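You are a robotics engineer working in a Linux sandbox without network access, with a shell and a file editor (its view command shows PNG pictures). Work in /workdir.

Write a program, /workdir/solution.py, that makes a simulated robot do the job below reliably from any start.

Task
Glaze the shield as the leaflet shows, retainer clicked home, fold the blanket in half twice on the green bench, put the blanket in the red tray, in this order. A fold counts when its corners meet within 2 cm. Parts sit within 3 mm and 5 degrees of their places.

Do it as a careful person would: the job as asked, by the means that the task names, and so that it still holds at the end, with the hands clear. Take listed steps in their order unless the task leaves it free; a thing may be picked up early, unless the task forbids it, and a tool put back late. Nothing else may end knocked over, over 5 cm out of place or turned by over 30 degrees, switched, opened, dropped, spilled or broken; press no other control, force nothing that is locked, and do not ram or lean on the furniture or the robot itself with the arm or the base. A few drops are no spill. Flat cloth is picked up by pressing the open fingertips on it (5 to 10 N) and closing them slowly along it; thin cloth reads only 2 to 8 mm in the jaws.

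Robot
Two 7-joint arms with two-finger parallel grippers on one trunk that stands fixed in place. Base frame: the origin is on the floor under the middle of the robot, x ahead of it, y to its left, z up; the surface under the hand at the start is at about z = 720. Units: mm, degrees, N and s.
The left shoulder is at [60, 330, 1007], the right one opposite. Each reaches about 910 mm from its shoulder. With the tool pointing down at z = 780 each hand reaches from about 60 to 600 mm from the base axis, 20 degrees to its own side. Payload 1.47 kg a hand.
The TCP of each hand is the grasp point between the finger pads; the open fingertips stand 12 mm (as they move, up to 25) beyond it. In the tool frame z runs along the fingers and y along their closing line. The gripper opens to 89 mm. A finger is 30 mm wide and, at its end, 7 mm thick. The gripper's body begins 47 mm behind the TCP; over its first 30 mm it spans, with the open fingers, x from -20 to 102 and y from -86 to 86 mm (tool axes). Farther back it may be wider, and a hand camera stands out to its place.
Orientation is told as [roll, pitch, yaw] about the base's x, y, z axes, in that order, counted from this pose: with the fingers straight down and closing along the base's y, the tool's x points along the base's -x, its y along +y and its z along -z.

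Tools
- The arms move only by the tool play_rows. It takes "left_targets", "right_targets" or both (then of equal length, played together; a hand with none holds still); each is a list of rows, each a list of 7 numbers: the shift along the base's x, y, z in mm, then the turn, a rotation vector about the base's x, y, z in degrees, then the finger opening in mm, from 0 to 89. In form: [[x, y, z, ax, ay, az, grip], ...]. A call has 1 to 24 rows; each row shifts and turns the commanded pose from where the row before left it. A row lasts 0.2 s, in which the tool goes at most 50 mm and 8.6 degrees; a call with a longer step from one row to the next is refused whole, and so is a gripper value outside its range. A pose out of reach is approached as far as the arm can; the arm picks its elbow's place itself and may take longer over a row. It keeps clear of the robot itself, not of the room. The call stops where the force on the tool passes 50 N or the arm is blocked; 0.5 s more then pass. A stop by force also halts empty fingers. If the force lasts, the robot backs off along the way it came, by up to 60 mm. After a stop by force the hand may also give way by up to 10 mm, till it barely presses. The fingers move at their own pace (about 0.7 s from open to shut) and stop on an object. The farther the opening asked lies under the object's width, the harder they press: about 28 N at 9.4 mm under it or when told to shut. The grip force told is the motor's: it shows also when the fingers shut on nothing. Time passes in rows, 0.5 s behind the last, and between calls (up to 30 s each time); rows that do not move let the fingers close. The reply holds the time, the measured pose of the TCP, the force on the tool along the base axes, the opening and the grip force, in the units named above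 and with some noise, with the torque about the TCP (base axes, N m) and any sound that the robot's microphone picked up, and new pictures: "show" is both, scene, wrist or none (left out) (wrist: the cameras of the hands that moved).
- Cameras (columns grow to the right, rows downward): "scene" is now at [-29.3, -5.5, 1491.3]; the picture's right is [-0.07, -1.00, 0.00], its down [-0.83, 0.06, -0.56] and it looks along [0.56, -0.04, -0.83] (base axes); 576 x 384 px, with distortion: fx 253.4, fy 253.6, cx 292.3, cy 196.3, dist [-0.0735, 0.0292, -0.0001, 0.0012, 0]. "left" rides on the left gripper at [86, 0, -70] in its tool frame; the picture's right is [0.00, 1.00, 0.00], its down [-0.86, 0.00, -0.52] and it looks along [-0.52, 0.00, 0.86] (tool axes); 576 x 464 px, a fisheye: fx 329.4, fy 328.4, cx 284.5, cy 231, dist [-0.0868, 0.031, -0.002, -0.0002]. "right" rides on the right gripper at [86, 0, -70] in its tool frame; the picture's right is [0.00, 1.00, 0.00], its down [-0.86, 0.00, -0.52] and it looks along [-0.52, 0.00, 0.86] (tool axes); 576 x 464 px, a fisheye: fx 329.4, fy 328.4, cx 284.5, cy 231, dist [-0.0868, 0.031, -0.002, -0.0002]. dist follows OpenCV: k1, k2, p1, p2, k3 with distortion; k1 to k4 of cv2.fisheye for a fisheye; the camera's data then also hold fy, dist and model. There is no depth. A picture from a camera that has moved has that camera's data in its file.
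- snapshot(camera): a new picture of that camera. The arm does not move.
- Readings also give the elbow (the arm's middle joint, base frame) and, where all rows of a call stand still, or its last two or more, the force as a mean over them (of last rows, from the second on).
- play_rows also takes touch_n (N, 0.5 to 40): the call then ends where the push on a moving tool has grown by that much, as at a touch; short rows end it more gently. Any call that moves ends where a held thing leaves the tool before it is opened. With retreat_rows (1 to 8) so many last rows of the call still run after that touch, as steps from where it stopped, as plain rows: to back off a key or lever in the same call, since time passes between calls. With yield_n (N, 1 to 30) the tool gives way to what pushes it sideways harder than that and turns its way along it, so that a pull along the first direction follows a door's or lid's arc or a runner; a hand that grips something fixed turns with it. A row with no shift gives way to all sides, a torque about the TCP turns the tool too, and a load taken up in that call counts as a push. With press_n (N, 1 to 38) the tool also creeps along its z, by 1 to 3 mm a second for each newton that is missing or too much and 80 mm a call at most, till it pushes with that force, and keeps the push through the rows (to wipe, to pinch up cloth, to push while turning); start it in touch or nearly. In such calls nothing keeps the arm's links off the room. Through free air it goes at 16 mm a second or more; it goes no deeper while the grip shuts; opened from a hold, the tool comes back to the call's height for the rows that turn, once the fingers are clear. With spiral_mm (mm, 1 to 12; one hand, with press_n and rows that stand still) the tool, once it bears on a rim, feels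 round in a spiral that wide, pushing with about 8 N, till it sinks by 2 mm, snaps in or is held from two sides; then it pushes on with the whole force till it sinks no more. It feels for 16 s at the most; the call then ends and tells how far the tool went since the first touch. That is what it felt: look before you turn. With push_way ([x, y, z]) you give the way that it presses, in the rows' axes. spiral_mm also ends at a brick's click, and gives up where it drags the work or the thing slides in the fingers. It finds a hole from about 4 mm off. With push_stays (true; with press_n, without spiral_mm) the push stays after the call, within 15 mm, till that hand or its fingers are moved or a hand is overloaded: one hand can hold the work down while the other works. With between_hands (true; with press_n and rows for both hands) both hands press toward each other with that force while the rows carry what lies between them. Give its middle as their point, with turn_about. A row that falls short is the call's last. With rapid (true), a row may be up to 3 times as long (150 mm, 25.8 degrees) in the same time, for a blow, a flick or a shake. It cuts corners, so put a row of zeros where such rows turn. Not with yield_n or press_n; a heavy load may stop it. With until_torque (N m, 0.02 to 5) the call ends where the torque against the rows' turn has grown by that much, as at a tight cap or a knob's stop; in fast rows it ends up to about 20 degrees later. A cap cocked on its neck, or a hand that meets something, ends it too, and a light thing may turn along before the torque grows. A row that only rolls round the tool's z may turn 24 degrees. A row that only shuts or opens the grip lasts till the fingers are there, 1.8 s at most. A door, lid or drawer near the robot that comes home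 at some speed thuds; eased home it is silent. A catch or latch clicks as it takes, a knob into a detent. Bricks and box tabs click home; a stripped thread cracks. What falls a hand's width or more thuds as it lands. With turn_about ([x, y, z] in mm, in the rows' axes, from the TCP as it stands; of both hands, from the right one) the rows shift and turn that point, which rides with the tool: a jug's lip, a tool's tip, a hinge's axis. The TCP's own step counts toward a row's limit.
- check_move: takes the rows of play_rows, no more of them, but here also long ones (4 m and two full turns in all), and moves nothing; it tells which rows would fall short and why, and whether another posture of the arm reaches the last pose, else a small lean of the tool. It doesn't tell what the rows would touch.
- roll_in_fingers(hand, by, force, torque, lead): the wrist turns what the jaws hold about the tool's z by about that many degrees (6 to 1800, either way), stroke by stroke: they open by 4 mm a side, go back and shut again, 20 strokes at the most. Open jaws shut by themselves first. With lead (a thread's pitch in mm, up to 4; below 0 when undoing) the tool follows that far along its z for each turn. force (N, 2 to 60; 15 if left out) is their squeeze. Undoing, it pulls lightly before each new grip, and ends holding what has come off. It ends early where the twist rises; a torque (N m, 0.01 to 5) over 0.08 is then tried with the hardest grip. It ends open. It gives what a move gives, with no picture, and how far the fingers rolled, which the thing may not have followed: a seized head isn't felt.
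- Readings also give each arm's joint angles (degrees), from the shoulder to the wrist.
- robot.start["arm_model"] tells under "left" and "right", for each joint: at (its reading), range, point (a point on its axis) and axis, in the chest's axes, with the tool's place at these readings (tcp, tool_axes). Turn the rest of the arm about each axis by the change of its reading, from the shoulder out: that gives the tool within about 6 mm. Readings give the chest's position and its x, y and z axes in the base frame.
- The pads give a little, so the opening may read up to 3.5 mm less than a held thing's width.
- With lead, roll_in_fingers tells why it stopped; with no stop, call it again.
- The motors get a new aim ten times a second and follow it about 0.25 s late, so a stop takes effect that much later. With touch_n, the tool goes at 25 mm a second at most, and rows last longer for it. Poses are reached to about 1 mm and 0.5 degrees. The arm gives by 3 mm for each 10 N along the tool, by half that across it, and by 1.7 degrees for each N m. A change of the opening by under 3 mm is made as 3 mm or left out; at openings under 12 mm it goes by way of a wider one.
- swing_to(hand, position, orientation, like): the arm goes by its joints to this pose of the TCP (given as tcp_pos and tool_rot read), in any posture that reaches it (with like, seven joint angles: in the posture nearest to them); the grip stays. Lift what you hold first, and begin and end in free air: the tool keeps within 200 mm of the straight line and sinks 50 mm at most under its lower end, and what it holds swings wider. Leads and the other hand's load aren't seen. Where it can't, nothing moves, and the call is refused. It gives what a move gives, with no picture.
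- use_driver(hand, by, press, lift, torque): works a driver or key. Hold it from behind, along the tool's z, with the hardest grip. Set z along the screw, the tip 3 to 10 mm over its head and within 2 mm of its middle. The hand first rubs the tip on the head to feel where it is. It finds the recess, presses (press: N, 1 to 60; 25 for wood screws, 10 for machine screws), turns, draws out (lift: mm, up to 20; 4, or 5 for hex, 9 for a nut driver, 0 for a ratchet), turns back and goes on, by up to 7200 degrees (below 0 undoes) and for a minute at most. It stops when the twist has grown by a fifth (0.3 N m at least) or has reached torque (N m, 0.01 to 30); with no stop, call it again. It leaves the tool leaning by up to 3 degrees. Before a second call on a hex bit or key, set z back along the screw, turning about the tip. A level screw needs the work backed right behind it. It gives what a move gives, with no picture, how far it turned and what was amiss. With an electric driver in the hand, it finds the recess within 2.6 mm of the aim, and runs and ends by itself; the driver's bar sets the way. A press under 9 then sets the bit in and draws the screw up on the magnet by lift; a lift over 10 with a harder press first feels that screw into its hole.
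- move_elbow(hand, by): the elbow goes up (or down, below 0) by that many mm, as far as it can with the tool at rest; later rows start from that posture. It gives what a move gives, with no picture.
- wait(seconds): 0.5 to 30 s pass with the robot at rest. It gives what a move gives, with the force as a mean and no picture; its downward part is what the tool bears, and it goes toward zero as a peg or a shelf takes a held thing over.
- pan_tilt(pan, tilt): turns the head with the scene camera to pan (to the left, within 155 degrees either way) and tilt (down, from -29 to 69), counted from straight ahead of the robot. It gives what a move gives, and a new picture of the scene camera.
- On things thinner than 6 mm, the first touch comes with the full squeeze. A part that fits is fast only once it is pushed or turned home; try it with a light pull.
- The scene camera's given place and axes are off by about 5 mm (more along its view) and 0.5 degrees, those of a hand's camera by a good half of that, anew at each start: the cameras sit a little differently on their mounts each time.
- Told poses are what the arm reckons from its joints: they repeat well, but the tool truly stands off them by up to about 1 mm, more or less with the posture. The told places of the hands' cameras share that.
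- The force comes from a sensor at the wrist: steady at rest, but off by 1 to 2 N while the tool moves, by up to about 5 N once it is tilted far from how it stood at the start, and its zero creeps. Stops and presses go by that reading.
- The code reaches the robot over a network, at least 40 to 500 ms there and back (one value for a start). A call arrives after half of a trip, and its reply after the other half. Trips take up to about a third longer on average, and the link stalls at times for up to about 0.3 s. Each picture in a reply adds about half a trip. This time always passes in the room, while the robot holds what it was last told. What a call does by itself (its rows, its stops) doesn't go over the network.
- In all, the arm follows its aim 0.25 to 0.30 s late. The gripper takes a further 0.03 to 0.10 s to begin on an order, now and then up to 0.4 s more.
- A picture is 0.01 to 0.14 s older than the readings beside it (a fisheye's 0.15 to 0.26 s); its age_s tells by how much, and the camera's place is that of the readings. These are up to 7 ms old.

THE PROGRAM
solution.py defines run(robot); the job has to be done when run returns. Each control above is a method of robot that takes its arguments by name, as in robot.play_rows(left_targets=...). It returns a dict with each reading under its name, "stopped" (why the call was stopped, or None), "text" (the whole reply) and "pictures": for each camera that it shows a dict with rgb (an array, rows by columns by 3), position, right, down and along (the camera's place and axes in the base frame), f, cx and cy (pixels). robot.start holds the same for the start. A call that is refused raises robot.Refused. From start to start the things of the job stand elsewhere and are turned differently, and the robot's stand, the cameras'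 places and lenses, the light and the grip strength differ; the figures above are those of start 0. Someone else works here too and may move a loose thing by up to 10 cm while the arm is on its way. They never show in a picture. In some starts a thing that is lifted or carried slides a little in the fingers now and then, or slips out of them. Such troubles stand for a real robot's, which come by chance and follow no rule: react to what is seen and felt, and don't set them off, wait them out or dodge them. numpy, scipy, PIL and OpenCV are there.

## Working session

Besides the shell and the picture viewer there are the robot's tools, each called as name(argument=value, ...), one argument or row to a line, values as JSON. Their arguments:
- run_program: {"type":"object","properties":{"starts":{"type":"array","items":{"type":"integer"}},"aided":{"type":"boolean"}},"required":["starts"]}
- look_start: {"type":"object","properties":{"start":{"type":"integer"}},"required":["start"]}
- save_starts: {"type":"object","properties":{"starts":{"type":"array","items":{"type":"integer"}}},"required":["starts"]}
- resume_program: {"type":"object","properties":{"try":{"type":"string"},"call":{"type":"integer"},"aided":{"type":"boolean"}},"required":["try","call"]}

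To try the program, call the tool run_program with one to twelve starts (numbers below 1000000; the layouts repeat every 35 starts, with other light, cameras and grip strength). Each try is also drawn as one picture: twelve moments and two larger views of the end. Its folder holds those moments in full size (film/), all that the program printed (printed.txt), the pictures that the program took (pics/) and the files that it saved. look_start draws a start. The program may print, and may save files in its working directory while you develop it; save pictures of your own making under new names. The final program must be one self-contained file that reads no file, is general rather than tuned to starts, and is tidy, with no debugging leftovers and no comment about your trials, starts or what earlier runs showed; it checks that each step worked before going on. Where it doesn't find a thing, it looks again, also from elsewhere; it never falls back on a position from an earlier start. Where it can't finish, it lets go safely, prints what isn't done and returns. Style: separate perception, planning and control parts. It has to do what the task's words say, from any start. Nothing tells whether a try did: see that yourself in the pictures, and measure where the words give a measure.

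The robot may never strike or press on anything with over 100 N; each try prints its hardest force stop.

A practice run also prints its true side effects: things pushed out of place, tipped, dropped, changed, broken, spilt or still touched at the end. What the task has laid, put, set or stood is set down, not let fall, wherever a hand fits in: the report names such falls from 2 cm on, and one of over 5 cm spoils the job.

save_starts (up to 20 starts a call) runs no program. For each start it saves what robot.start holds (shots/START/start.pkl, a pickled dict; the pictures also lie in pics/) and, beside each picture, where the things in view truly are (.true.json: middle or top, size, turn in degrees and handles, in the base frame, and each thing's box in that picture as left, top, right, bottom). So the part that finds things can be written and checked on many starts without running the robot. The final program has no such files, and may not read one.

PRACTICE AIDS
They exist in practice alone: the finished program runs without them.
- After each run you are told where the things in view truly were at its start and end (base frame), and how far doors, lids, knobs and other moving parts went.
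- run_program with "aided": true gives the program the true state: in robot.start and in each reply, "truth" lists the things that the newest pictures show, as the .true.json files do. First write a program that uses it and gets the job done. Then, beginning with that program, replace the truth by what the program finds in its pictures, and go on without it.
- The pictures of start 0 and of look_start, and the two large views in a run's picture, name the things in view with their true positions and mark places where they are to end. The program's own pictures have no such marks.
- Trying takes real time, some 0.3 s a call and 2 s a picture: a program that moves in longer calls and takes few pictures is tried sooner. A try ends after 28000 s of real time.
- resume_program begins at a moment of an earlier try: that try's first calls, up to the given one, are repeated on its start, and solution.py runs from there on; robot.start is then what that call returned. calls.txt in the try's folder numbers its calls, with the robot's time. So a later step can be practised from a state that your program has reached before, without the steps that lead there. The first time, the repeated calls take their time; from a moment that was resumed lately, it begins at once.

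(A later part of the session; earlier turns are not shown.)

```bash
cd /workdir && cat src/i_glaze.py
```

```text
class Glazier:
    """Fills the shield's pocket with the left hand. Heights in the pocket are counted from its rim."""

    HAND = "left"
    ORDER = ("cover", "filter", "cover", "retainer")
    CARRY_Z = BENCH_Z + 78
    ATTEMPTS = 20

    def __init__(self, hands):
        self.hands, self.bench, self.pocket, self.stand = hands, None, None, None
        self.rim_z = RIM_Z

    def glaze(self):
        self.find_pocket()
        self.calibrate_camera()
        self.calibrate_fingers()
        floor = -POCKET_DEPTH
        for kind in self.ORDER:
            floor = self.fit_part(kind, floor)

    def fit_part(self, kind, floor):
        """Brings one part to its seat, from wherever it lies or falls; returns the new height of the stack."""
        home, hint, in_the_way, misses = None, None, False, 0
        for _ in range(self.ATTEMPTS):
            part = self.find_part(kind, hint, in_the_way)
            if home is None:
                self.stand = part if on_stand(part, self.pocket) else self.stand
                home = self.stand if is_thin(part) and self.stand is not None else part
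            held = self.pick(part, misses, home, floor)
            misses = misses + 1 if held is None else 0
            inserted = held is not None and self.deliver(kind, held, floor, home)
            hint, in_the_way = self.hands.tips(self.HAND), False
            note("ATTEMPT", kind, misses, held is not None, inserted, hint)
            if inserted and kind == "retainer" and self.clicked():
                return floor + PART_SIZE[kind][2]
            if beyond_shell(self.pocket, hint) < 30:
                if not inserted:
                    self.check_pocket()
                rise = self.feel_stack() - floor
                note("RISE", kind, rise)
                if kind == "retainer":
                    seated = abs(rise - PART_SIZE[kind][2]) < 2.3 and self.press_home()
                else:
                    seated = (0.6 if inserted else PART_SIZE[kind][2] - 1) < rise < PART_SIZE[kind][2] + 1.1
                self.rise()
                if seated:
                    return floor + rise
                in_the_way = rise > 1.0
        raise Trouble(f"the {kind} would not go into the shield")

    def holding(self):
        return 43 < self.hands.width(self.HAND) < 54 and self.hands.grip[self.HAND] < 43

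    def clicked(self):
        return any(word in sound for sound in self.hands.sounds for word in ("snap", "click"))

    def pocket_yaw(self):
        yaw = workable_yaw(self.HAND, self.pocket.centre, self.pocket.yaw, 90)
        self.pocket = self.pocket.facing(yaw)
        return yaw

    def look_at(self, target, height, yaw=180.0, aside=0.0):
        pose = looking_at(self.HAND, at(target, BENCH_Z), height, yaw, aside)
        if self.holding():
            self.hands.go(self.HAND, pose, rest=3, show="wrist")
            return self.hands.view(self.HAND)
        return self.hands.look_from(self.HAND, pose, grip=max(self.hands.grip[self.HAND], 60))

    def measure_pocket(self, guess):
        yaw = workable_yaw(self.HAND, guess.centre, guess.yaw, 90)
        view = self.look_at(guess.centre, 110, yaw, 80 * self.holding())
        box, _, share = fit_box([view], "pocket", self.bench, guess, [12, 12, 3 * (self.pocket is None), 0, 0, 5])
        note("pocket", box.centre, box.yaw, share)
        return Box.level(at(box.centre, self.rim_z), box.yaw, box.size).facing(yaw), share

    def find_pocket(self):
        places = [(520, 330), (620, 150), (620, 480), (500, -50)]
        for place in places if self.pocket is None else [self.pocket.centre] + places:
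            view = self.look_at(place, 380 if self.pocket is None else 200, aside=80 * self.holding())
            self.bench = bench_colour(view) if self.bench is None else self.bench
            if self.bench is None:
                continue
            for _, box in candidates([view], "pocket", self.bench, Grid(view.origin, 400, 2.0), [self.rim_z],
                                     least=0.25)[:2]:
                if within_reach(self.HAND, Pose(box.centre, 0)):
                    box, share = self.measure_pocket(box)
                    if share > (0.7 if self.pocket is None else 0.45):
                        self.pocket = box
                        return
        raise Trouble("the shield's pocket was not found")

    def check_pocket(self):
        """Makes sure that the pocket, which a part may partly hide, is still in its place."""
        box, share = self.measure_pocket(self.pocket)
        if share > 0.7:
            self.pocket = box
        elif share < 0.25:
            self.find_pocket()

    def calibrate_camera(self):
        """Looks at the pocket from several sides to learn how the camera sits on its mount."""
        for _ in range(3):
            yaw = self.pocket_yaw()
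            views = [self.look_at(self.pocket.centre, *where)
                     for where in ((130, yaw, 60), (110, yaw + 90), (100, yaw + 180), (80, yaw))]
            pocket, mount, share = fit_box(views, "pocket", self.bench, self.pocket, [10, 10, 0, 0, 0, 5],
                                           [3, 3, 3, 0.4, 0.4, 0.4])
            note("calibrated", pocket.centre, pocket.yaw, mount, share)
            if share > 0.85:
                self.hands.remount(self.HAND, mount)
                self.pocket = pocket
                return
            self.find_pocket()
        raise Trouble("the pocket could not be measured")

    def calibrate_fingers(self):
        """Feels the empty pocket's ledge, so that the camera and the fingertips count heights alike."""
        for _ in range(3):
            error = self.feel_stack() + POCKET_DEPTH
            self.rise()
            note("fingers", error)
            if abs(error) < 4.5:
                self.rim_z += error
                self.pocket = self.pocket._replace(centre=at(self.pocket.centre, self.rim_z))
                self.hands.remount(self.HAND, np.r_[self.hands.mounts[self.HAND][1] @ (0, 0, -error), 0, 0, 0])
                return
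            self.find_pocket()
        raise Trouble("the pocket's ledge could not be felt")

    def feel_stack(self):
        """Sets the fingertips on the margins of what lies in the pocket and returns its height."""
        hands, hand = self.hands, self.HAND
        rim = Pose(self.pocket.centre, self.pocket_yaw()).shifted(dz=tip_reach(40))
        above = hands.pose(hand).p[2] - rim.p[2]
        hands.go(hand, rim.shifted(dz=np.clip(above, 4, 22) if above < 15 else 22), step=25)
        hands.lift_elbow(hand)
        hands.set_grip({hand: 40}, rest=0)
        hands.go(hand, rim.shifted(dz=-POCKET_DEPTH - 6), step=3, touch_n=3, rest=2)
        pose = hands.pose(hand)
        note("felt", pose.p - rim.p, hands.width(hand), hands.force(hand))
        return pose.p[2] - tip_reach(hands.width(hand)) - self.rim_z

    def find_part(self, kind, hint, on_pocket):
        """Looks where the part was last, then all round the shield, and measures it from close by."""
        middle = self.pocket.centre[:2]
        places = [(middle + shift, height) for shift, height in
                  (((-110, -110), 290), ((-110, 60), 240), ((-60, -300), 290), ((60, -100), 330), ((-120, -30), 170))]
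        if hint is not None:
            places = [(hint, 190), (hint, 130)] + places
        for place, height in places:
            view = self.look_at(place, height)
            found = candidates([view], kind, self.bench, Grid(place, 1.1 * height + 40, 2.0),
                               BENCH_Z + np.array([4, 14, 26]), least=0.4 if hint is None else 0.25)
            found = [(score, box) for score, box in found[:8] if self.may_lie(box, on_pocket, 10)]
            if hint is not None:
                found.sort(key=lambda pair: np.linalg.norm((pair[1].centre - hint)[:2]) - 200 * pair[0])
            note("candidates", kind, [(round(float(s), 2), b.centre.round().tolist()) for s, b in found[:4]])
            for _, box in found[:3]:
                part = self.measure_part(kind, box)
                if part is not None and self.may_lie(part, on_pocket, 0):
                    return part
        raise Trouble(f"no {kind} was found")

    def may_lie(self, box, on_pocket, doubt):
        """Whether a part can lie there, given whether the fingers felt one in the pocket's way."""
        off = np.linalg.norm(self.pocket.local(box.centre)[:2])
        unseated = off > 15 - doubt or abs(wrap(box.yaw - self.pocket.yaw, 180)) > 15 or not is_thin(box)
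        reachable = np.linalg.norm(box.centre[:2] - shoulder(self.HAND)[:2]) > 200
        return off < 85 + doubt if on_pocket else unseated and reachable

    def measure_part(self, kind, box):
        yaw = workable_yaw(self.HAND, box.centre, box.yaw, 180)
        views = [self.look_at(box.centre, box.centre[2] - BENCH_Z + 105, yaw, aside) for aside in (-35, 35)]
        part, share = locate_part(views, kind, self.bench, box)
        note("measured", kind, None if part is None else (part.centre, round(part.yaw, 1), round(part.tilt, 1)), share)
        return part if share > 0.6 else None

    def pick(self, part, misses, home, floor):
        """Grips the part by its long edges and lifts it a little; returns how it lies in the hand, or None."""
        hands, hand = self.hands, self.HAND
        grasps = plan_grasps(hand, part, self.pocket)
        choice = misses % (len(grasps) + 1)
        if choice == len(grasps):
            self.drag(part, drag_shift(part, self.pocket, home))
            return None
        pose = above_stack(grasps[choice], self.pocket, floor)
        back = -pose.axes[:, 2]
        hands.lift_elbow(hand)
        hands.go(hand, pose.shifted(*(55 * back)), pose.shifted(*(16 * back)), grip=60, step=25, rest=1)
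        touched = hands.go(hand, pose, step=2.5, touch_n=3, rest=1)
        short = (hands.pose(hand).p - pose.p) @ back
        if short < 12:
            hands.set_grip({hand: 38}, rate=6, **({"press_n": 8} if touched else {}))
        note("grip", choice, len(grasps), part.local(pose.p), pose.lean, bool(touched), short, hands.width(hand), hands.force(hand))
        if self.holding():
            held = in_tool(hands.pose(hand), part)
            hands.go(hand, hands.pose(hand).shifted(dz=20), step=20)
            if self.holding():
                return held._replace(centre=held.centre * (1, 0, 1))
        self.let_go()
        return None

    def drag(self, part, shift):
        """Slides a part along under the shut fingertips."""
        hands, hand = self.hands, self.HAND
        pose = reaching(hand, part.centre, workable_yaw(hand, part.centre, part.yaw, 180))
        hands.go(hand, pose.shifted(dz=50), pose.shifted(dz=14), grip=14, step=25, rest=1)
        hands.go(hand, pose.shifted(dz=-12), step=3, touch_n=3)
        hands.go(hand, hands.pose(hand).shifted(*shift), step=8, press_n=4)
        note("dragged", shift, hands.force(hand))
        self.rise()

    def rise(self):
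        for least in (25, 0):
            pose = self.hands.pose(self.HAND)
            if least or pose.p[2] < self.CARRY_Z - 3:
                self.hands.go(self.HAND, pose.with_z(max(pose.p[2] + least, self.CARRY_Z)), step=25)

    def let_go(self):
        self.hands.set_grip({self.HAND: 58}, rate=10)
        self.rise()

    def convey(self, held, centre, yaw, **options):
        """Takes the held part, level and clear of the shell's rim, to above a place; it turns only there."""
        hands, hand = self.hands, self.HAND
        now = hands.pose(hand)
        start, z = in_room(now, held), self.CARRY_Z - tip_reach(GRIP_WIDTH) + held.size[2] / 2
        lengthwise = start.axes[:2, 0] * np.clip((centre - start.centre)[:2] @ start.axes[:2, 0], -45, 45)
        way = [now.shifted(dz=max(z - start.centre[2], 0))]
        way += [tool_for(held, at(place, z), turn([0, 0, angle]), angle)
                for place, angle in ((start.centre[:2] + lengthwise, now.yaw), (centre, now.yaw), (centre, yaw))]
        hands.go(hand, *way, step=35, **options)

    def deliver(self, kind, held, floor, home):
        """Takes a held part into the pocket, and tells whether it went in; one held askew goes back home."""
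        hands, hand = self.hands, self.HAND
        for _ in range(3):
            if self.holding() and held_squarely(held):
                held = self.carry(kind, held)
            if self.holding() and held_squarely(held):
                if self.insert(kind, held, floor):
                    hands.set_grip({hand: 58}, rate=10)
                    pose = hands.pose(hand)
                    self.pocket = self.pocket._replace(centre=at(in_room(pose, held).centre, self.rim_z))
                    if kind == "retainer":
                        self.rise()
                    else:
                        hands.go(hand, pose.with_z(self.rim_z + tip_reach(40) + 4))
                    return True
                self.rise()
        if self.holding():
            self.put_back(held, home)
        return False

    def carry(self, kind, held):
        """Brings the part over the pocket and measures both."""
        for _ in range(3):
            yaw = self.pocket_yaw()
            if self.holding():
                self.convey(held, self.pocket.point([36, 0, 0]), yaw, rest=3, show="wrist")
            if not self.holding():
                break
            view, pose = self.hands.view(self.HAND), self.hands.pose(self.HAND)
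            part, share = locate_held(view, kind, self.bench, in_room(pose, held))
            held = in_tool(pose, part) if share > 0.5 else held
            pocket, _, seen = fit_box([view], "pocket", self.bench, self.pocket, [6, 6, 0, 0, 0, 2],
                                      usable=lambda marks: marks[:, 0] < -NOTCH)
            note("carry", held.centre, Rotation.from_matrix(TOOL_DOWN @ held.axes).as_rotvec(degrees=True), share,
                 "over", overhang(held), "pocket", pocket.centre - self.pocket.centre, pocket.yaw, seen)
            if seen > 0.7:
                self.pocket = pocket
            if seen > 0.7 or not held_squarely(held):
                break
            self.find_pocket()
        return held

    def insert(self, kind, held, floor):
        """Lowers the held part into the pocket; tells whether it came down between the walls."""
        hands, hand = self.hands, self.HAND
        path = insertion_path(self.pocket, held, floor, hands.pose(hand).yaw)
        hands.go(hand, path[0].shifted(dz=10), path[0], step=20, rest=1)
        if not self.holding():
            return False
        stopped = hands.go(hand, *path[1:], step=1.4, twist=1.1, touch_n=6)
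        bottom = self.pocket.local(in_room(hands.pose(hand), held).point([0, 0, -held.size[2] / 2]))
        note("inserted", stopped and stopped[:60], "gap", bottom[2] - floor, bottom, hands.force(hand))
        if not self.holding() or bottom[2] > min(floor + max(overhang(held), 1.0) + 2.5, -1.0):
            return False
        if kind == "retainer":
            self.press_home()
        return True

    def press_home(self):
        self.hands.sounds.clear()
        self.hands.rest(self.HAND, 14, press_n=35)
        note("press", self.hands.force(self.HAND), self.hands.sounds)
        return self.clicked()

    def put_back(self, held, home):
        """Sets the held part down level where it came from, to be gripped anew."""
        hands, hand = self.hands, self.HAND
        now = hands.pose(hand)
        yaw = workable_yaw(hand, home.centre, home.yaw, now.yaw)
        pose = tool_for(held, home.centre, turn([0, 0, yaw]), yaw)
        if np.linalg.norm((pose.p - now.p)[:2]) > 50:
            self.convey(held, home.centre, yaw)
        if self.holding():
            hands.go(hand, pose.shifted(dz=22), pose.shifted(dz=10), step=25)
        if self.holding():
            hands.go(hand, pose.shifted(dz=-15), step=2.5, touch_n=3)
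        self.let_go()
```

```bash
cd /workdir && cat src/f_reach.py src/g_glplan.py src/h_hands.py src/k_main.py src/dev.py src/x_a.py src/x_gl.py src/x_20.py
```

```text
# ---------------------------------------------------------------- planning

def shoulder(hand):
    return np.array([60.0, 330.0 * SIDE[hand], 1007.0])


def bearing(hand, p):
    return heading(np.asarray(p[:2]) - shoulder(hand)[:2])


def within_reach(hand, pose):
    """Whether the wrist stays near enough to the shoulder to leave the elbow some bend."""
    way = pose.axes[:, 2]
    out = pose.p - 247 * way - shoulder(hand)
    return np.hypot(out @ way, np.linalg.norm(np.cross(out, way)) - 76) < 636


def tip_reach(opening):
    """How far the fingertips stand beyond the TCP."""
    return float(np.interp(opening, [0, 15, 30, 50, 70, 89], [24.3, 24.8, 24.7, 22.6, 18.6, 12.0]))


def reaching(hand, tips, yaw, lean=(0.0, 0.0), way=None, opening=0.0):
    """The pose with the fingertips at this place, leaning along `way` as much more as the arm's reach asks."""
    way = towards(bearing(hand, tips)) if way is None else way
    for extra in range(0, 62, 2):
        pose = Pose(tips, yaw, np.array(lean) + extra * way)
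        pose = pose.shifted(*(-tip_reach(opening) * pose.axes[:, 2]))
        if within_reach(hand, pose):
            break
    return pose


def middle_yaw(hand, p):
    """The yaw at which the last joint stands in the middle of its range."""
    return bearing(hand, p) + 180 * SIDE[hand]


def workable_yaw(hand, p, yaw, near, period=180.0, room=155.0):
    """Of the yaws that grip alike, the nearest one that the last joint can reach."""
    middle = middle_yaw(hand, p)
    options = middle + wrap(yaw - middle, period) + period * np.arange(-2, 3)
    return float(min(options, key=lambda v: abs(v - near) + 100 * max(0, abs(v - middle) - room)))


def looking_at(hand, target, height, yaw, aside=0.0, slant=0.4):
    """The pose, `height` above a point, from which the hand's camera sees it well clear of the fingers."""
    place = target[:2] + towards(yaw) * (86 - slant * (height + 70)) + towards(yaw + 90) * aside
    return reaching(hand, at(place, target[2] + height - tip_reach(0)), yaw)


PLAY = 0.5
GRIP_WIDTH = 50.0
FINGER_HALF = 15.0
STAND_Z = BENCH_Z + 13.0


def beyond_shell(pocket, points):
    """How far outside the rim of the shield's hollow shell these points lie, seen from above."""
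    along, back, _ = np.moveaxis(pocket.local(points) * (1, np.sign(pocket.axes[0, 1]), 1), -1, 0)
    along, back = np.abs(along) - 47, np.abs(back - 42) - 69
    return np.hypot(np.maximum(along, 0), np.maximum(back, 0)) + np.minimum(np.maximum(along, back), 0) - 55


def shield_height(pocket, points):
    """How high the shell and the pocket's walls stand under these points."""
    gap, local = beyond_shell(pocket, points), np.abs(pocket.local(points)[..., :2])
    on_wall = np.abs((local - pocket.size[:2] / 2).max(-1) + 1.5) < 2.0
    shell = np.where(gap < 3, BENCH_Z + 6 + 37 * ramp(gap, -32, 0), 0.0)
    return np.where(on_wall & (local[..., 0] > NOTCH), pocket.centre[2], shell)


def is_thin(part):
    return part.size[2] < 8


def on_stand(part, pocket):
    """Whether a lens lies level on its rib, with room under both its long edges."""
    return (is_thin(part) and part.tilt < 4 and abs(part.centre[2] - STAND_Z) < 3.5
            and beyond_shell(pocket, part.centre) > 30)


def grasp_pose(hand, part, shift, sink, dip):
    """The fingers astride the part's long edges, `shift` from its middle and `sink` below its underside.

    With `dip` they lean about their closing line, so that a corner of each gets right down to the ground."""
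    pitch = np.clip(np.degrees(np.arcsin(part.axes[2, 0])), -25, 25)
    uphill_back = part.yaw + 180 * (pitch > 0)
    middle = middle_yaw(hand, part.centre)
    yaw = workable_yaw(hand, part.centre, part.yaw, middle + wrap(uphill_back - middle) * (abs(pitch) > 8))
    lean = towards(part.yaw) * pitch * (abs(pitch) > 2) + towards(yaw) * dip
    pose = Pose(part.point([shift, 0, 0]) + at(towards(yaw), 0) * FINGER_HALF * (dip > 0), yaw, lean)
    sink += max((part.point([shift, side, -part.size[2] / 2]) - pose.p) @ pose.axes[:, 2] for side in (-25, 25))
    return pose.shifted(*(pose.axes[:, 2] * (sink - tip_reach(GRIP_WIDTH))))


def plan_grasps(hand, part, pocket):
    """Grips at which the fingers clear the shield, the best first."""
    thin, seated = is_thin(part), on_stand(part, pocket)
    rolled = thin and part.tilt >= 4 and beyond_shell(pocket, part.centre) > 0
    dip = 15.0 * (thin and part.tilt < 4 and not seated)
    x, y = np.meshgrid(np.arange(-16, 16.1, 2), np.r_[-39:-24:1.0, 25:40:1.0])

    def clash(shift):
        pose = grasp_pose(hand, part, shift, 0.0 if thin else -8.0, dip)
        soles = pose.p + np.dstack([x, y, np.full(x.shape, tip_reach(GRIP_WIDTH))]) @ pose.axes.T
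        return (shield_height(pocket, soles) - soles[..., 2]).max()

    def merit(shift):
        return -max(clash(shift), -3) - 0.03 * abs(shift) + 3 * (rolled and abs(shift) > 54)

    shifts = []
    for shift in sorted(range(-56, 57, 4), key=merit, reverse=True):
        if clash(shift) < 1.5 and all(abs(shift - other) > 20 for other in shifts):
            shifts.append(shift)
    sink = -5.0 if not thin else 2.0 if seated else 6.0
    return [grasp_pose(hand, part, shift, sink, dip) for shift in shifts[:3]]


def above_stack(pose, pocket, floor):
    """The same grip, raised as far as it takes to leave alone what is seated in the pocket."""
    tips = pocket.local(pose.p + np.array([[x, 0, tip_reach(GRIP_WIDTH)] for x in (-15, 15)]) @ pose.axes.T)
    in_notches = np.linalg.norm(tips.mean(0)[:2]) < 20
    return pose.shifted(dz=max(floor + 0.7 - tips[:, 2].min(), 0) * in_notches)


def drag_shift(part, pocket, home):
    """The way to slide a part that cannot be gripped where it lies."""
    if beyond_shell(pocket, part.centre) < 0:
        return 25 * unit((pocket.centre - part.centre)[:2])
    if is_thin(part) and 8 < np.linalg.norm((home.centre - part.centre)[:2]) < 70:
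        return (home.centre - part.centre)[:2]
    ways = [towards(angle) for angle in range(0, 360, 15)]
    return 45 * max(ways, key=lambda way: beyond_shell(pocket, part.centre + at(10 * way, 0)))


def in_tool(pose, part):
    """The part in the tool's axes, its long axis pointing away from the camera."""
    part = part.facing(pose.yaw)
    return Box((part.centre - pose.p) @ pose.axes, pose.axes.T @ part.axes, part.size)


def in_room(pose, held):
    return Box(pose.p + pose.axes @ held.centre, pose.axes @ held.axes, held.size)


def tool_for(held, centre, axes, near_yaw):
    """The tool's pose that puts the held part there."""
    tool_axes = axes @ held.axes.T
    return Pose.of(centre - tool_axes @ held.centre, tool_axes, near_yaw)


def overhang(held):
    """How far the fingertips stand out under the held part."""
    return max(tip_reach(GRIP_WIDTH) - held.point([0, side, -held.size[2] / 2])[2] for side in (-25, 25))


def held_squarely(held):
    """Whether the fingers would pass through the pocket's notches and bring the part down to its seat."""
    slant = np.degrees(np.arccos(min(abs(held.axes[2, 2]), 1)))
    return abs(held.centre[0]) < 3.0 and slant < 5 and overhang(held) < 4.3


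def insertion_path(pocket, held, floor, yaw):
    """One corner dips into the pocket and slides into the pocket's corner; then the part is levelled and sunk."""
    corner = held.size / 2 * (-1, 1, -1)

    def tool(inset, height, pitch, roll):
        axes = pocket.axes @ turn([-roll, -pitch, 0])
        place = pocket.point([corner[0] - PLAY + inset, corner[1] + PLAY - inset, height])
        return tool_for(held, place - axes @ corner, axes, yaw)

    return [tool(2.0, 5, 2.5, 5), tool(2.0, -3, 2.5, 5), tool(-0.6, -3, 2.5, 5), tool(-0.8, -3, 0, 5),
            tool(-1.0, -3, 0, 0), tool(-0.6, floor - 3, 0, 0)]


# ----------------------------------------------------------------- control

class Hands:
    """Moves the arms by absolute poses and keeps the newest readings."""

    def __init__(self, robot):
        self.robot, self.reply = robot, robot.start
        self.grip = {hand: float(np.clip(self.width(hand), 0, 89)) for hand in HANDS}
        self.mounts, self.sounds = {}, []

    def width(self, hand):
        return float(self.reply[hand + "_grip_width"])

    def force(self, hand):
        return np.array(self.reply[hand + "_force"], float)

    def pose(self, hand):
        p = np.array(self.reply[hand + "_tcp_pos"], float)
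        axes = Rotation.from_euler("xyz", self.reply[hand + "_tool_rot"], degrees=True).as_matrix() @ TOOL_DOWN
        return Pose.of(p, axes, middle_yaw(hand, p) + SIDE[hand] * self.reply[hand + "_joint angles"][6])

    def play(self, rows, **options):
        self.reply = self.robot.play_rows(**{hand + "_targets": [[float(v) for v in row] for row in rows[hand]]
                                             for hand in rows}, **options)
        for hand in rows:
            self.grip[hand] = float(rows[hand][-1][6])
        if self.reply.get("heard"):
            self.sounds.append(str(self.reply["heard"]))
        return self.reply["stopped"]

    def follow(self, ways, step=45.0, twist=8.4, grips=None, rest=0, show=None, **options):
        """Takes the hands together through their lists of poses; returns why it stopped, if it did."""
        grips = {**self.grip, **(grips or {})}
        now = {hand: self.pose(hand) for hand in ways}
        rows = {hand: [] for hand in ways}
        for goals in zip(*ways.values()):
            goals = dict(zip(ways, goals))
            count = int(np.ceil(max(max(np.linalg.norm(goals[h].p - now[h].p) / step,
                                        np.hypot(goals[h].yaw - now[h].yaw,
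                                                 np.linalg.norm(goals[h].lean - now[h].lean)) / twist,
                                        0.5) for h in ways)))
            while True:
                leg = {h: self._rows(now[h], goals[h], count, grips[h]) for h in ways}
                if max(np.linalg.norm(row[3:6]) for h in ways for row in leg[h]) <= twist + 0.1:
                    break
                count += 1
            for hand in ways:
                rows[hand] += leg[hand]
            now = goals
        for hand in ways:
            rows[hand] += [[0] * 6 + [grips[hand]]] * rest
        for first in range(0, len(rows[hand]), 24):
            if show and first + 24 >= len(rows[hand]):
                options["show"] = show
            stopped = self.play({h: rows[h][first:first + 24] for h in ways}, **options)
            if stopped:
                return stopped
        return None

    @staticmethod
    def _rows(start, goal, count, grip):
        poses = [start.blend(goal, k / count) for k in range(count + 1)]
        return [[*(b.p - a.p), *Rotation.from_matrix(b.axes @ a.axes.T).as_rotvec(degrees=True), grip]
                for a, b in zip(poses, poses[1:])]

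    def go(self, hand, *poses, grip=None, **options):
        return self.follow({hand: poses}, grips=None if grip is None else {hand: grip}, **options)

    def hurry(self, hand, *poses, **options):
        """A quicker move for an empty hand in free air."""
        return self.go(hand, *poses, step=75.0, twist=20.0, rapid=True, **options)

    def swing(self, hand, pose):
        """Goes to a pose with the elbow up and the last joint on the side that the pose's yaw asks for."""
        like = [-SIDE[hand] * bearing(hand, pose.p), 10, 0, 110, 0, 60,
                SIDE[hand] * (pose.yaw - middle_yaw(hand, pose.p))]
        angles = Rotation.from_matrix(pose.axes @ TOOL_DOWN).as_euler("xyz", degrees=True)
        self.reply = self.robot.swing_to(hand=hand, position=[float(v) for v in pose.p],
                                         orientation=[float(v) for v in angles], like=[float(v) for v in like])

    def lift_elbow(self, hand):
        """The tool's small errors depend on the posture, so fine work is always done with the elbow at its highest."""
        self.reply = self.robot.move_elbow(hand=hand, by=300)

    def travel(self, hand, pose, grip=None, look=False):
        """A long move of an empty hand, which also brings an elbow that has wandered back up."""
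        if abs(self.reply[hand + "_joint angles"][2]) > 35:
            try:
                self.swing(hand, pose)
            except self.robot.Refused:
                pass
        return self.look_from(hand, pose, grip=grip) if look else self.hurry(hand, pose, grip=grip)

    def tips(self, hand):
        pose = self.pose(hand)
        return pose.p + tip_reach(self.width(hand)) * pose.axes[:, 2]

    def set_grip(self, grips, rate=100.0, rest=1, **options):
        count = int(np.ceil(max(abs(grips[h] - self.grip[h]) for h in grips) / rate)) or 1
        return self.play({h: [[0] * 6 + [g] for g in [*np.linspace(self.grip[h], grips[h], count + 1)[1:]]
                              + [grips[h]] * rest] for h in grips}, **options)

    def shut_along(self, hand, poses):
        """Shuts the fingers by way of these openings, the hand at the pose given for each."""
        steps = list(poses.items())
        rows = [self._rows(a, b, 1, width)[0] for (_, a), (width, b) in zip(steps, steps[1:])]
        return self.play({hand: rows + [[0] * 7] * 3})

    def rest(self, hand, rows=2, **options):
        return self.play({hand: [[0] * 6 + [self.grip[hand]]] * rows}, **options)

    def view(self, hand):
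        """The picture of the hand's camera, placed by the tool's pose and the camera's mount."""
        if hand not in self.reply.get("pictures", {}):
            self.rest(hand, show="wrist")
        view, pose = View(self.reply["pictures"][hand]), self.pose(hand)
        offset, axes = self.mounts.setdefault(hand, ((view.origin - pose.p) @ pose.axes, view.axes @ pose.axes))
        view.origin, view.axes = pose.p + pose.axes @ offset, axes @ pose.axes.T
        return view

    def remount(self, hand, change):
        offset, axes = self.mounts[hand]
        self.mounts[hand] = offset + change[:3] @ axes, turn(change[3:]) @ axes

    def look_from(self, hand, *poses, grip=None):
        """Takes an empty hand there and looks."""
        self.hurry(hand, *poses, grip=grip, rest=3, show="wrist")
        return self.view(hand)


def raise_hands(hands):
    """Brings both hands high above their own sides, the elbows up."""
    for hand, pose in (("right", Pose([380, -400, 1100], -90)), ("left", Pose([440, 420, 1080], 180))):
        try:
            hands.swing(hand, pose)
        except hands.robot.Refused:
            hands.hurry(hand, pose)


def let_go_safely(hands):
    """Sets down whatever a hand still holds and lifts both hands clear."""
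    for hand in HANDS:
        if hands.width(hand) > hands.grip[hand] + 0.9:
            hands.go(hand, hands.pose(hand).with_z(BENCH_Z + 26), step=10, touch_n=4)
            hands.set_grip({hand: min(max(hands.width(hand) + 10, PINCH_OPENING), 89)}, rate=10)
        pose = hands.pose(hand)
        hands.go(hand, pose.with_z(max(pose.p[2], BENCH_Z + 220)), step=25)


def run(robot):
    hands = Hands(robot)
    steps = [("glazing the shield", Glazier(hands).glaze),
             ("folding the blanket and laying it in the tray", Folder(hands).fold_and_stow)]
    for index, (_, step) in enumerate(steps):
        try:
            raise_hands(hands)
            step()
        except (Trouble, robot.Refused) as trouble:
            print(f"Not done: {'; '.join(name for name, _ in steps[index:])} ({trouble})")
            break
    else:
        print("The shield is glazed and the folded blanket lies in the tray.")
    let_go_safely(hands)

# ---- development aids
import os, time, traceback, pickle
np.set_printoptions(precision=1, suppress=True, linewidth=220)
T0 = time.time()
try: START = int(os.getcwd().split('start')[-1].split('_')[0])
except Exception: START = -1
def note(*a):
    with open('log.txt', 'a') as f: print(*[('%.2f' % v if isinstance(v, (float, np.floating)) else v) for v in a], file=f)
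class Spy:
    def __init__(s, robot): s._r = robot; s.start = robot.start; s.Refused = robot.Refused; s.n = 0; s.truth = robot.start.get('truth', []); s.t = robot.start['time_s']; s.seen = {}; s.keep(s.truth); s.nv = 0
    def keep(s, tr):
        for n in {t['name'] for t in tr}: s.seen[n] = [t for t in tr if t['name'] == n]
    def __getattr__(s, name):
        def call(**k):
            t0 = time.time(); r = getattr(s._r, name)(**k); s.n += 1
            if 'truth' in r: s.truth = r['truth']; s.keep(s.truth)
            hs = [h for h in HANDS if h + '_targets' in k or k.get('hand') == h]
            line = '#%d %s %s t=%s w=%.0f(+%.0f)' % (s.n, name, {a: b for a, b in k.items() if not a.endswith('targets') and a not in ('position', 'orientation', 'like')}, r.get('time_s'), time.time() - T0, time.time() - t0)
            for h in hs:
                if h + '_tcp_pos' in r:
                    line += '\n    %s n=%d p%s r%s F%s w%s/%s q%s' % (h[0], len(k.get(h + '_targets', [])), r[h + '_tcp_pos'], r[h + '_tool_rot'], r[h + '_force'], r[h + '_grip_width'], r[h + '_gripper_force'], np.round(r[h + '_joint angles']).astype(int))
            if r.get('stopped'): line += '\n    STOP ' + r['stopped'][:200]
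            extra = [l for l in r.get('text', '').split('\n') if l and not l.startswith(('left_', 'right_', 'chest', 'head', 'time_s', 'left joints', 'right joints', 'stopped'))]
            if extra: line += '\n    TEXT ' + ' | '.join(extra)[:400]
            for t in r.get('truth', []):
                if t['name'] == 'blanket' and getattr(s, 'cl', None) != t['own_corners']:
                    s.cl = t['own_corners']; line += '\n    cloth %s %s %s' % (np.array(t['own_corners']).astype(int).tolist(), t['lies_open'], t['top_z'])
            with open('calls.log', 'a') as f: print(line, file=f)
            for c, p in r.get('pictures', {}).items():
                s.nv += 1
                d = {a: (np.asarray(b).tolist()) for a, b in p.items() if a != 'rgb'}
                d['truth'] = r.get('truth'); d['reading'] = {a: b for a, b in r.items() if a.startswith(('left_', 'right_'))}
                os.makedirs('v', exist_ok=True)
                import json; json.dump(d, open('v/%03d_%s.json' % (s.n, c), 'w')); cv2.imwrite('v/%03d_%s.png' % (s.n, c), np.asarray(p['rgb'])[..., ::-1])
            return r
        return call
    def get(s, name): return s.seen.get(name, [])
    def corners(s): return np.array(s.get('blanket')[0]['own_corners'])
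    def shield(s):
        t = s.get('blanket tray')[0]['top']; return np.array([t[0] + 96, t[1] + 725.])
def guarded(fn):
    def run(robot):
        try: fn(Spy(robot))
        except BaseException: note('CRASH', traceback.format_exc())
    return run

def parts(robot): return [(u['name'][:6], u['centre'], u['yaw'], u['tilt']) for n in ('cover lens', 'filter lens', 'lens retainer', 'hand shield') for u in robot.get(n)]
def draw(o, marks=(), truth=()):
    im = o.top.astype(np.uint8)[::-1, ::-1, ::-1].copy(); H, W = im.shape[:2]
    def px(p): c = o.grid.cell(p); return (int(W - 1 - c[1] + .5), int(H - 1 - c[0] + .5))
    for p, s in zip(o.rim, o.seen):
        if not s: cv2.circle(im, px(p), 0, (0, 0, 255), 1)
    for m in marks: cv2.circle(im, px(m), 6, (255, 0, 255), 2)
    for k, m in enumerate(truth): cv2.putText(im, str(k), (px(m)[0] - 4, px(m)[1] + 4), 0, 0.45, (0, 255, 255), 1)
    for w in (0, 180):
        e = o.end(w) if o.area > 8000 else None
        for h in (HANDS if e else ()): cv2.drawMarker(im, px(e.corners[h]), (0, 255, 0), cv2.MARKER_CROSS, 12, 1)
    for v in o.vertices:
        cv2.line(im, px(v.xy), px(v.xy + v.inward * 15), (255, 255, 0), 1)
        q = px(v.xy); cv2.putText(im, '%d/%d %d %d' % (v.angle, v.blunt, *v.runs), (min(max(q[0] - 40, 0), im.shape[1] - 110), max(q[1] - 8, 10)), 0, 0.38, (255, 255, 255), 1)
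    return im
def gaps(c):
    c = np.array(c)[:, :2]; return [int(np.linalg.norm(c[a] - c[b])) for a, b in ((0, 1), (1, 2), (2, 3), (3, 0), (0, 2), (1, 3))]
class DevFolder(Folder):
    LIMIT = 1e9
    def spy(s, what, o=None, grips=()):
        r = s.hands.robot
        if what == 'turn':
            if time.time() - T0 > s.LIMIT: raise Trouble('time')
            return
        if what in ('placed', 'gripped', 'creased'): s.hands.play({h: [[0] * 6 + [s.hands.grip[h]]] for h in HANDS}, show='wrist')
        try: c = r.corners()
        except Exception: c = np.zeros((0, 3))
        note('##', what, 'call', r.n, 't', s.hands.reply['time_s'], 'w', int(time.time() - T0), c.astype(int).tolist(), gaps(c) if len(c) else '', *([s.hands.tips(h).round() for h in HANDS] if what in ('placed', 'lifted') else [o.patch.size, round(o.patch.fill, 2)] if what == 'survey' and o.area > 300 else []))
        if what == 'survey':
            os.makedirs('o', exist_ok=True); cv2.imwrite('o/%03d.png' % r.n, draw(o, [g.xy for g in grips], c))
def begin(robot):
    H = Hands(robot); note('S', robot.shield())
    H.swing('right', Pose([380, -400, 1100], -90)); H.swing('left', Pose([480, 330, 1100], 180))
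    return H
def glazing(robot, H, G=None):
    G = G or Glazier(H)
    try: G.glaze()
    finally:
        G.look_at(G.pocket.centre, 100, 90); note('END', parts(robot), H.reply['time_s'])
def clear_retainer(robot, H):
    t = robot.get('lens retainer')[0]; c = np.array(t['centre']); y = workable_yaw('left', c, t['yaw'], 180); S = robot.shield()
    H.hurry('left', Pose(at(c, 830), y), grip=75); H.go('left', Pose(at(c, 748), y)); H.set_grip({'left': 38})
    g = S + (-280, 190); H.go('left', Pose(at(c, 830), y), Pose(at(g, 830), 180), Pose(at(g, 750), 180)); H.set_grip({'left': 65}); H.hurry('left', Pose(at(g, 950), 180))

def parts(robot): return [(u['name'][:6], u['centre'], u['yaw'], u['tilt']) for n in ('cover lens', 'filter lens', 'lens retainer', 'hand shield') for u in robot.get(n)]
def experiment(robot):
    H = Hands(robot); note('S', robot.shield())
    H.swing('right', Pose([380, -400, 1100], -90)); H.swing('left', Pose([480, 330, 1100], 180))
    G = Glazier(H)
    try: G.glaze()
    finally:
        G.look_at(G.pocket.centre, 100, 90); note('END', parts(robot), H.reply['time_s'])
run = guarded(experiment)

_run, _glaze = run, Glazier.glaze
def _glz(self):
    try: _glaze(self)
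    finally: note('GLAZED', parts(self.hands.robot), self.hands.reply['time_s'], 'w', int(time.time() - T0))
Glazier.glaze = _glz
_Folder = Folder
Folder = DevFolder
DevFolder.LIMIT = 2500
def experiment(robot):
    note('S', robot.shield()); _run(robot); note('FINISHED', int(time.time() - T0))
run = guarded(experiment)
```

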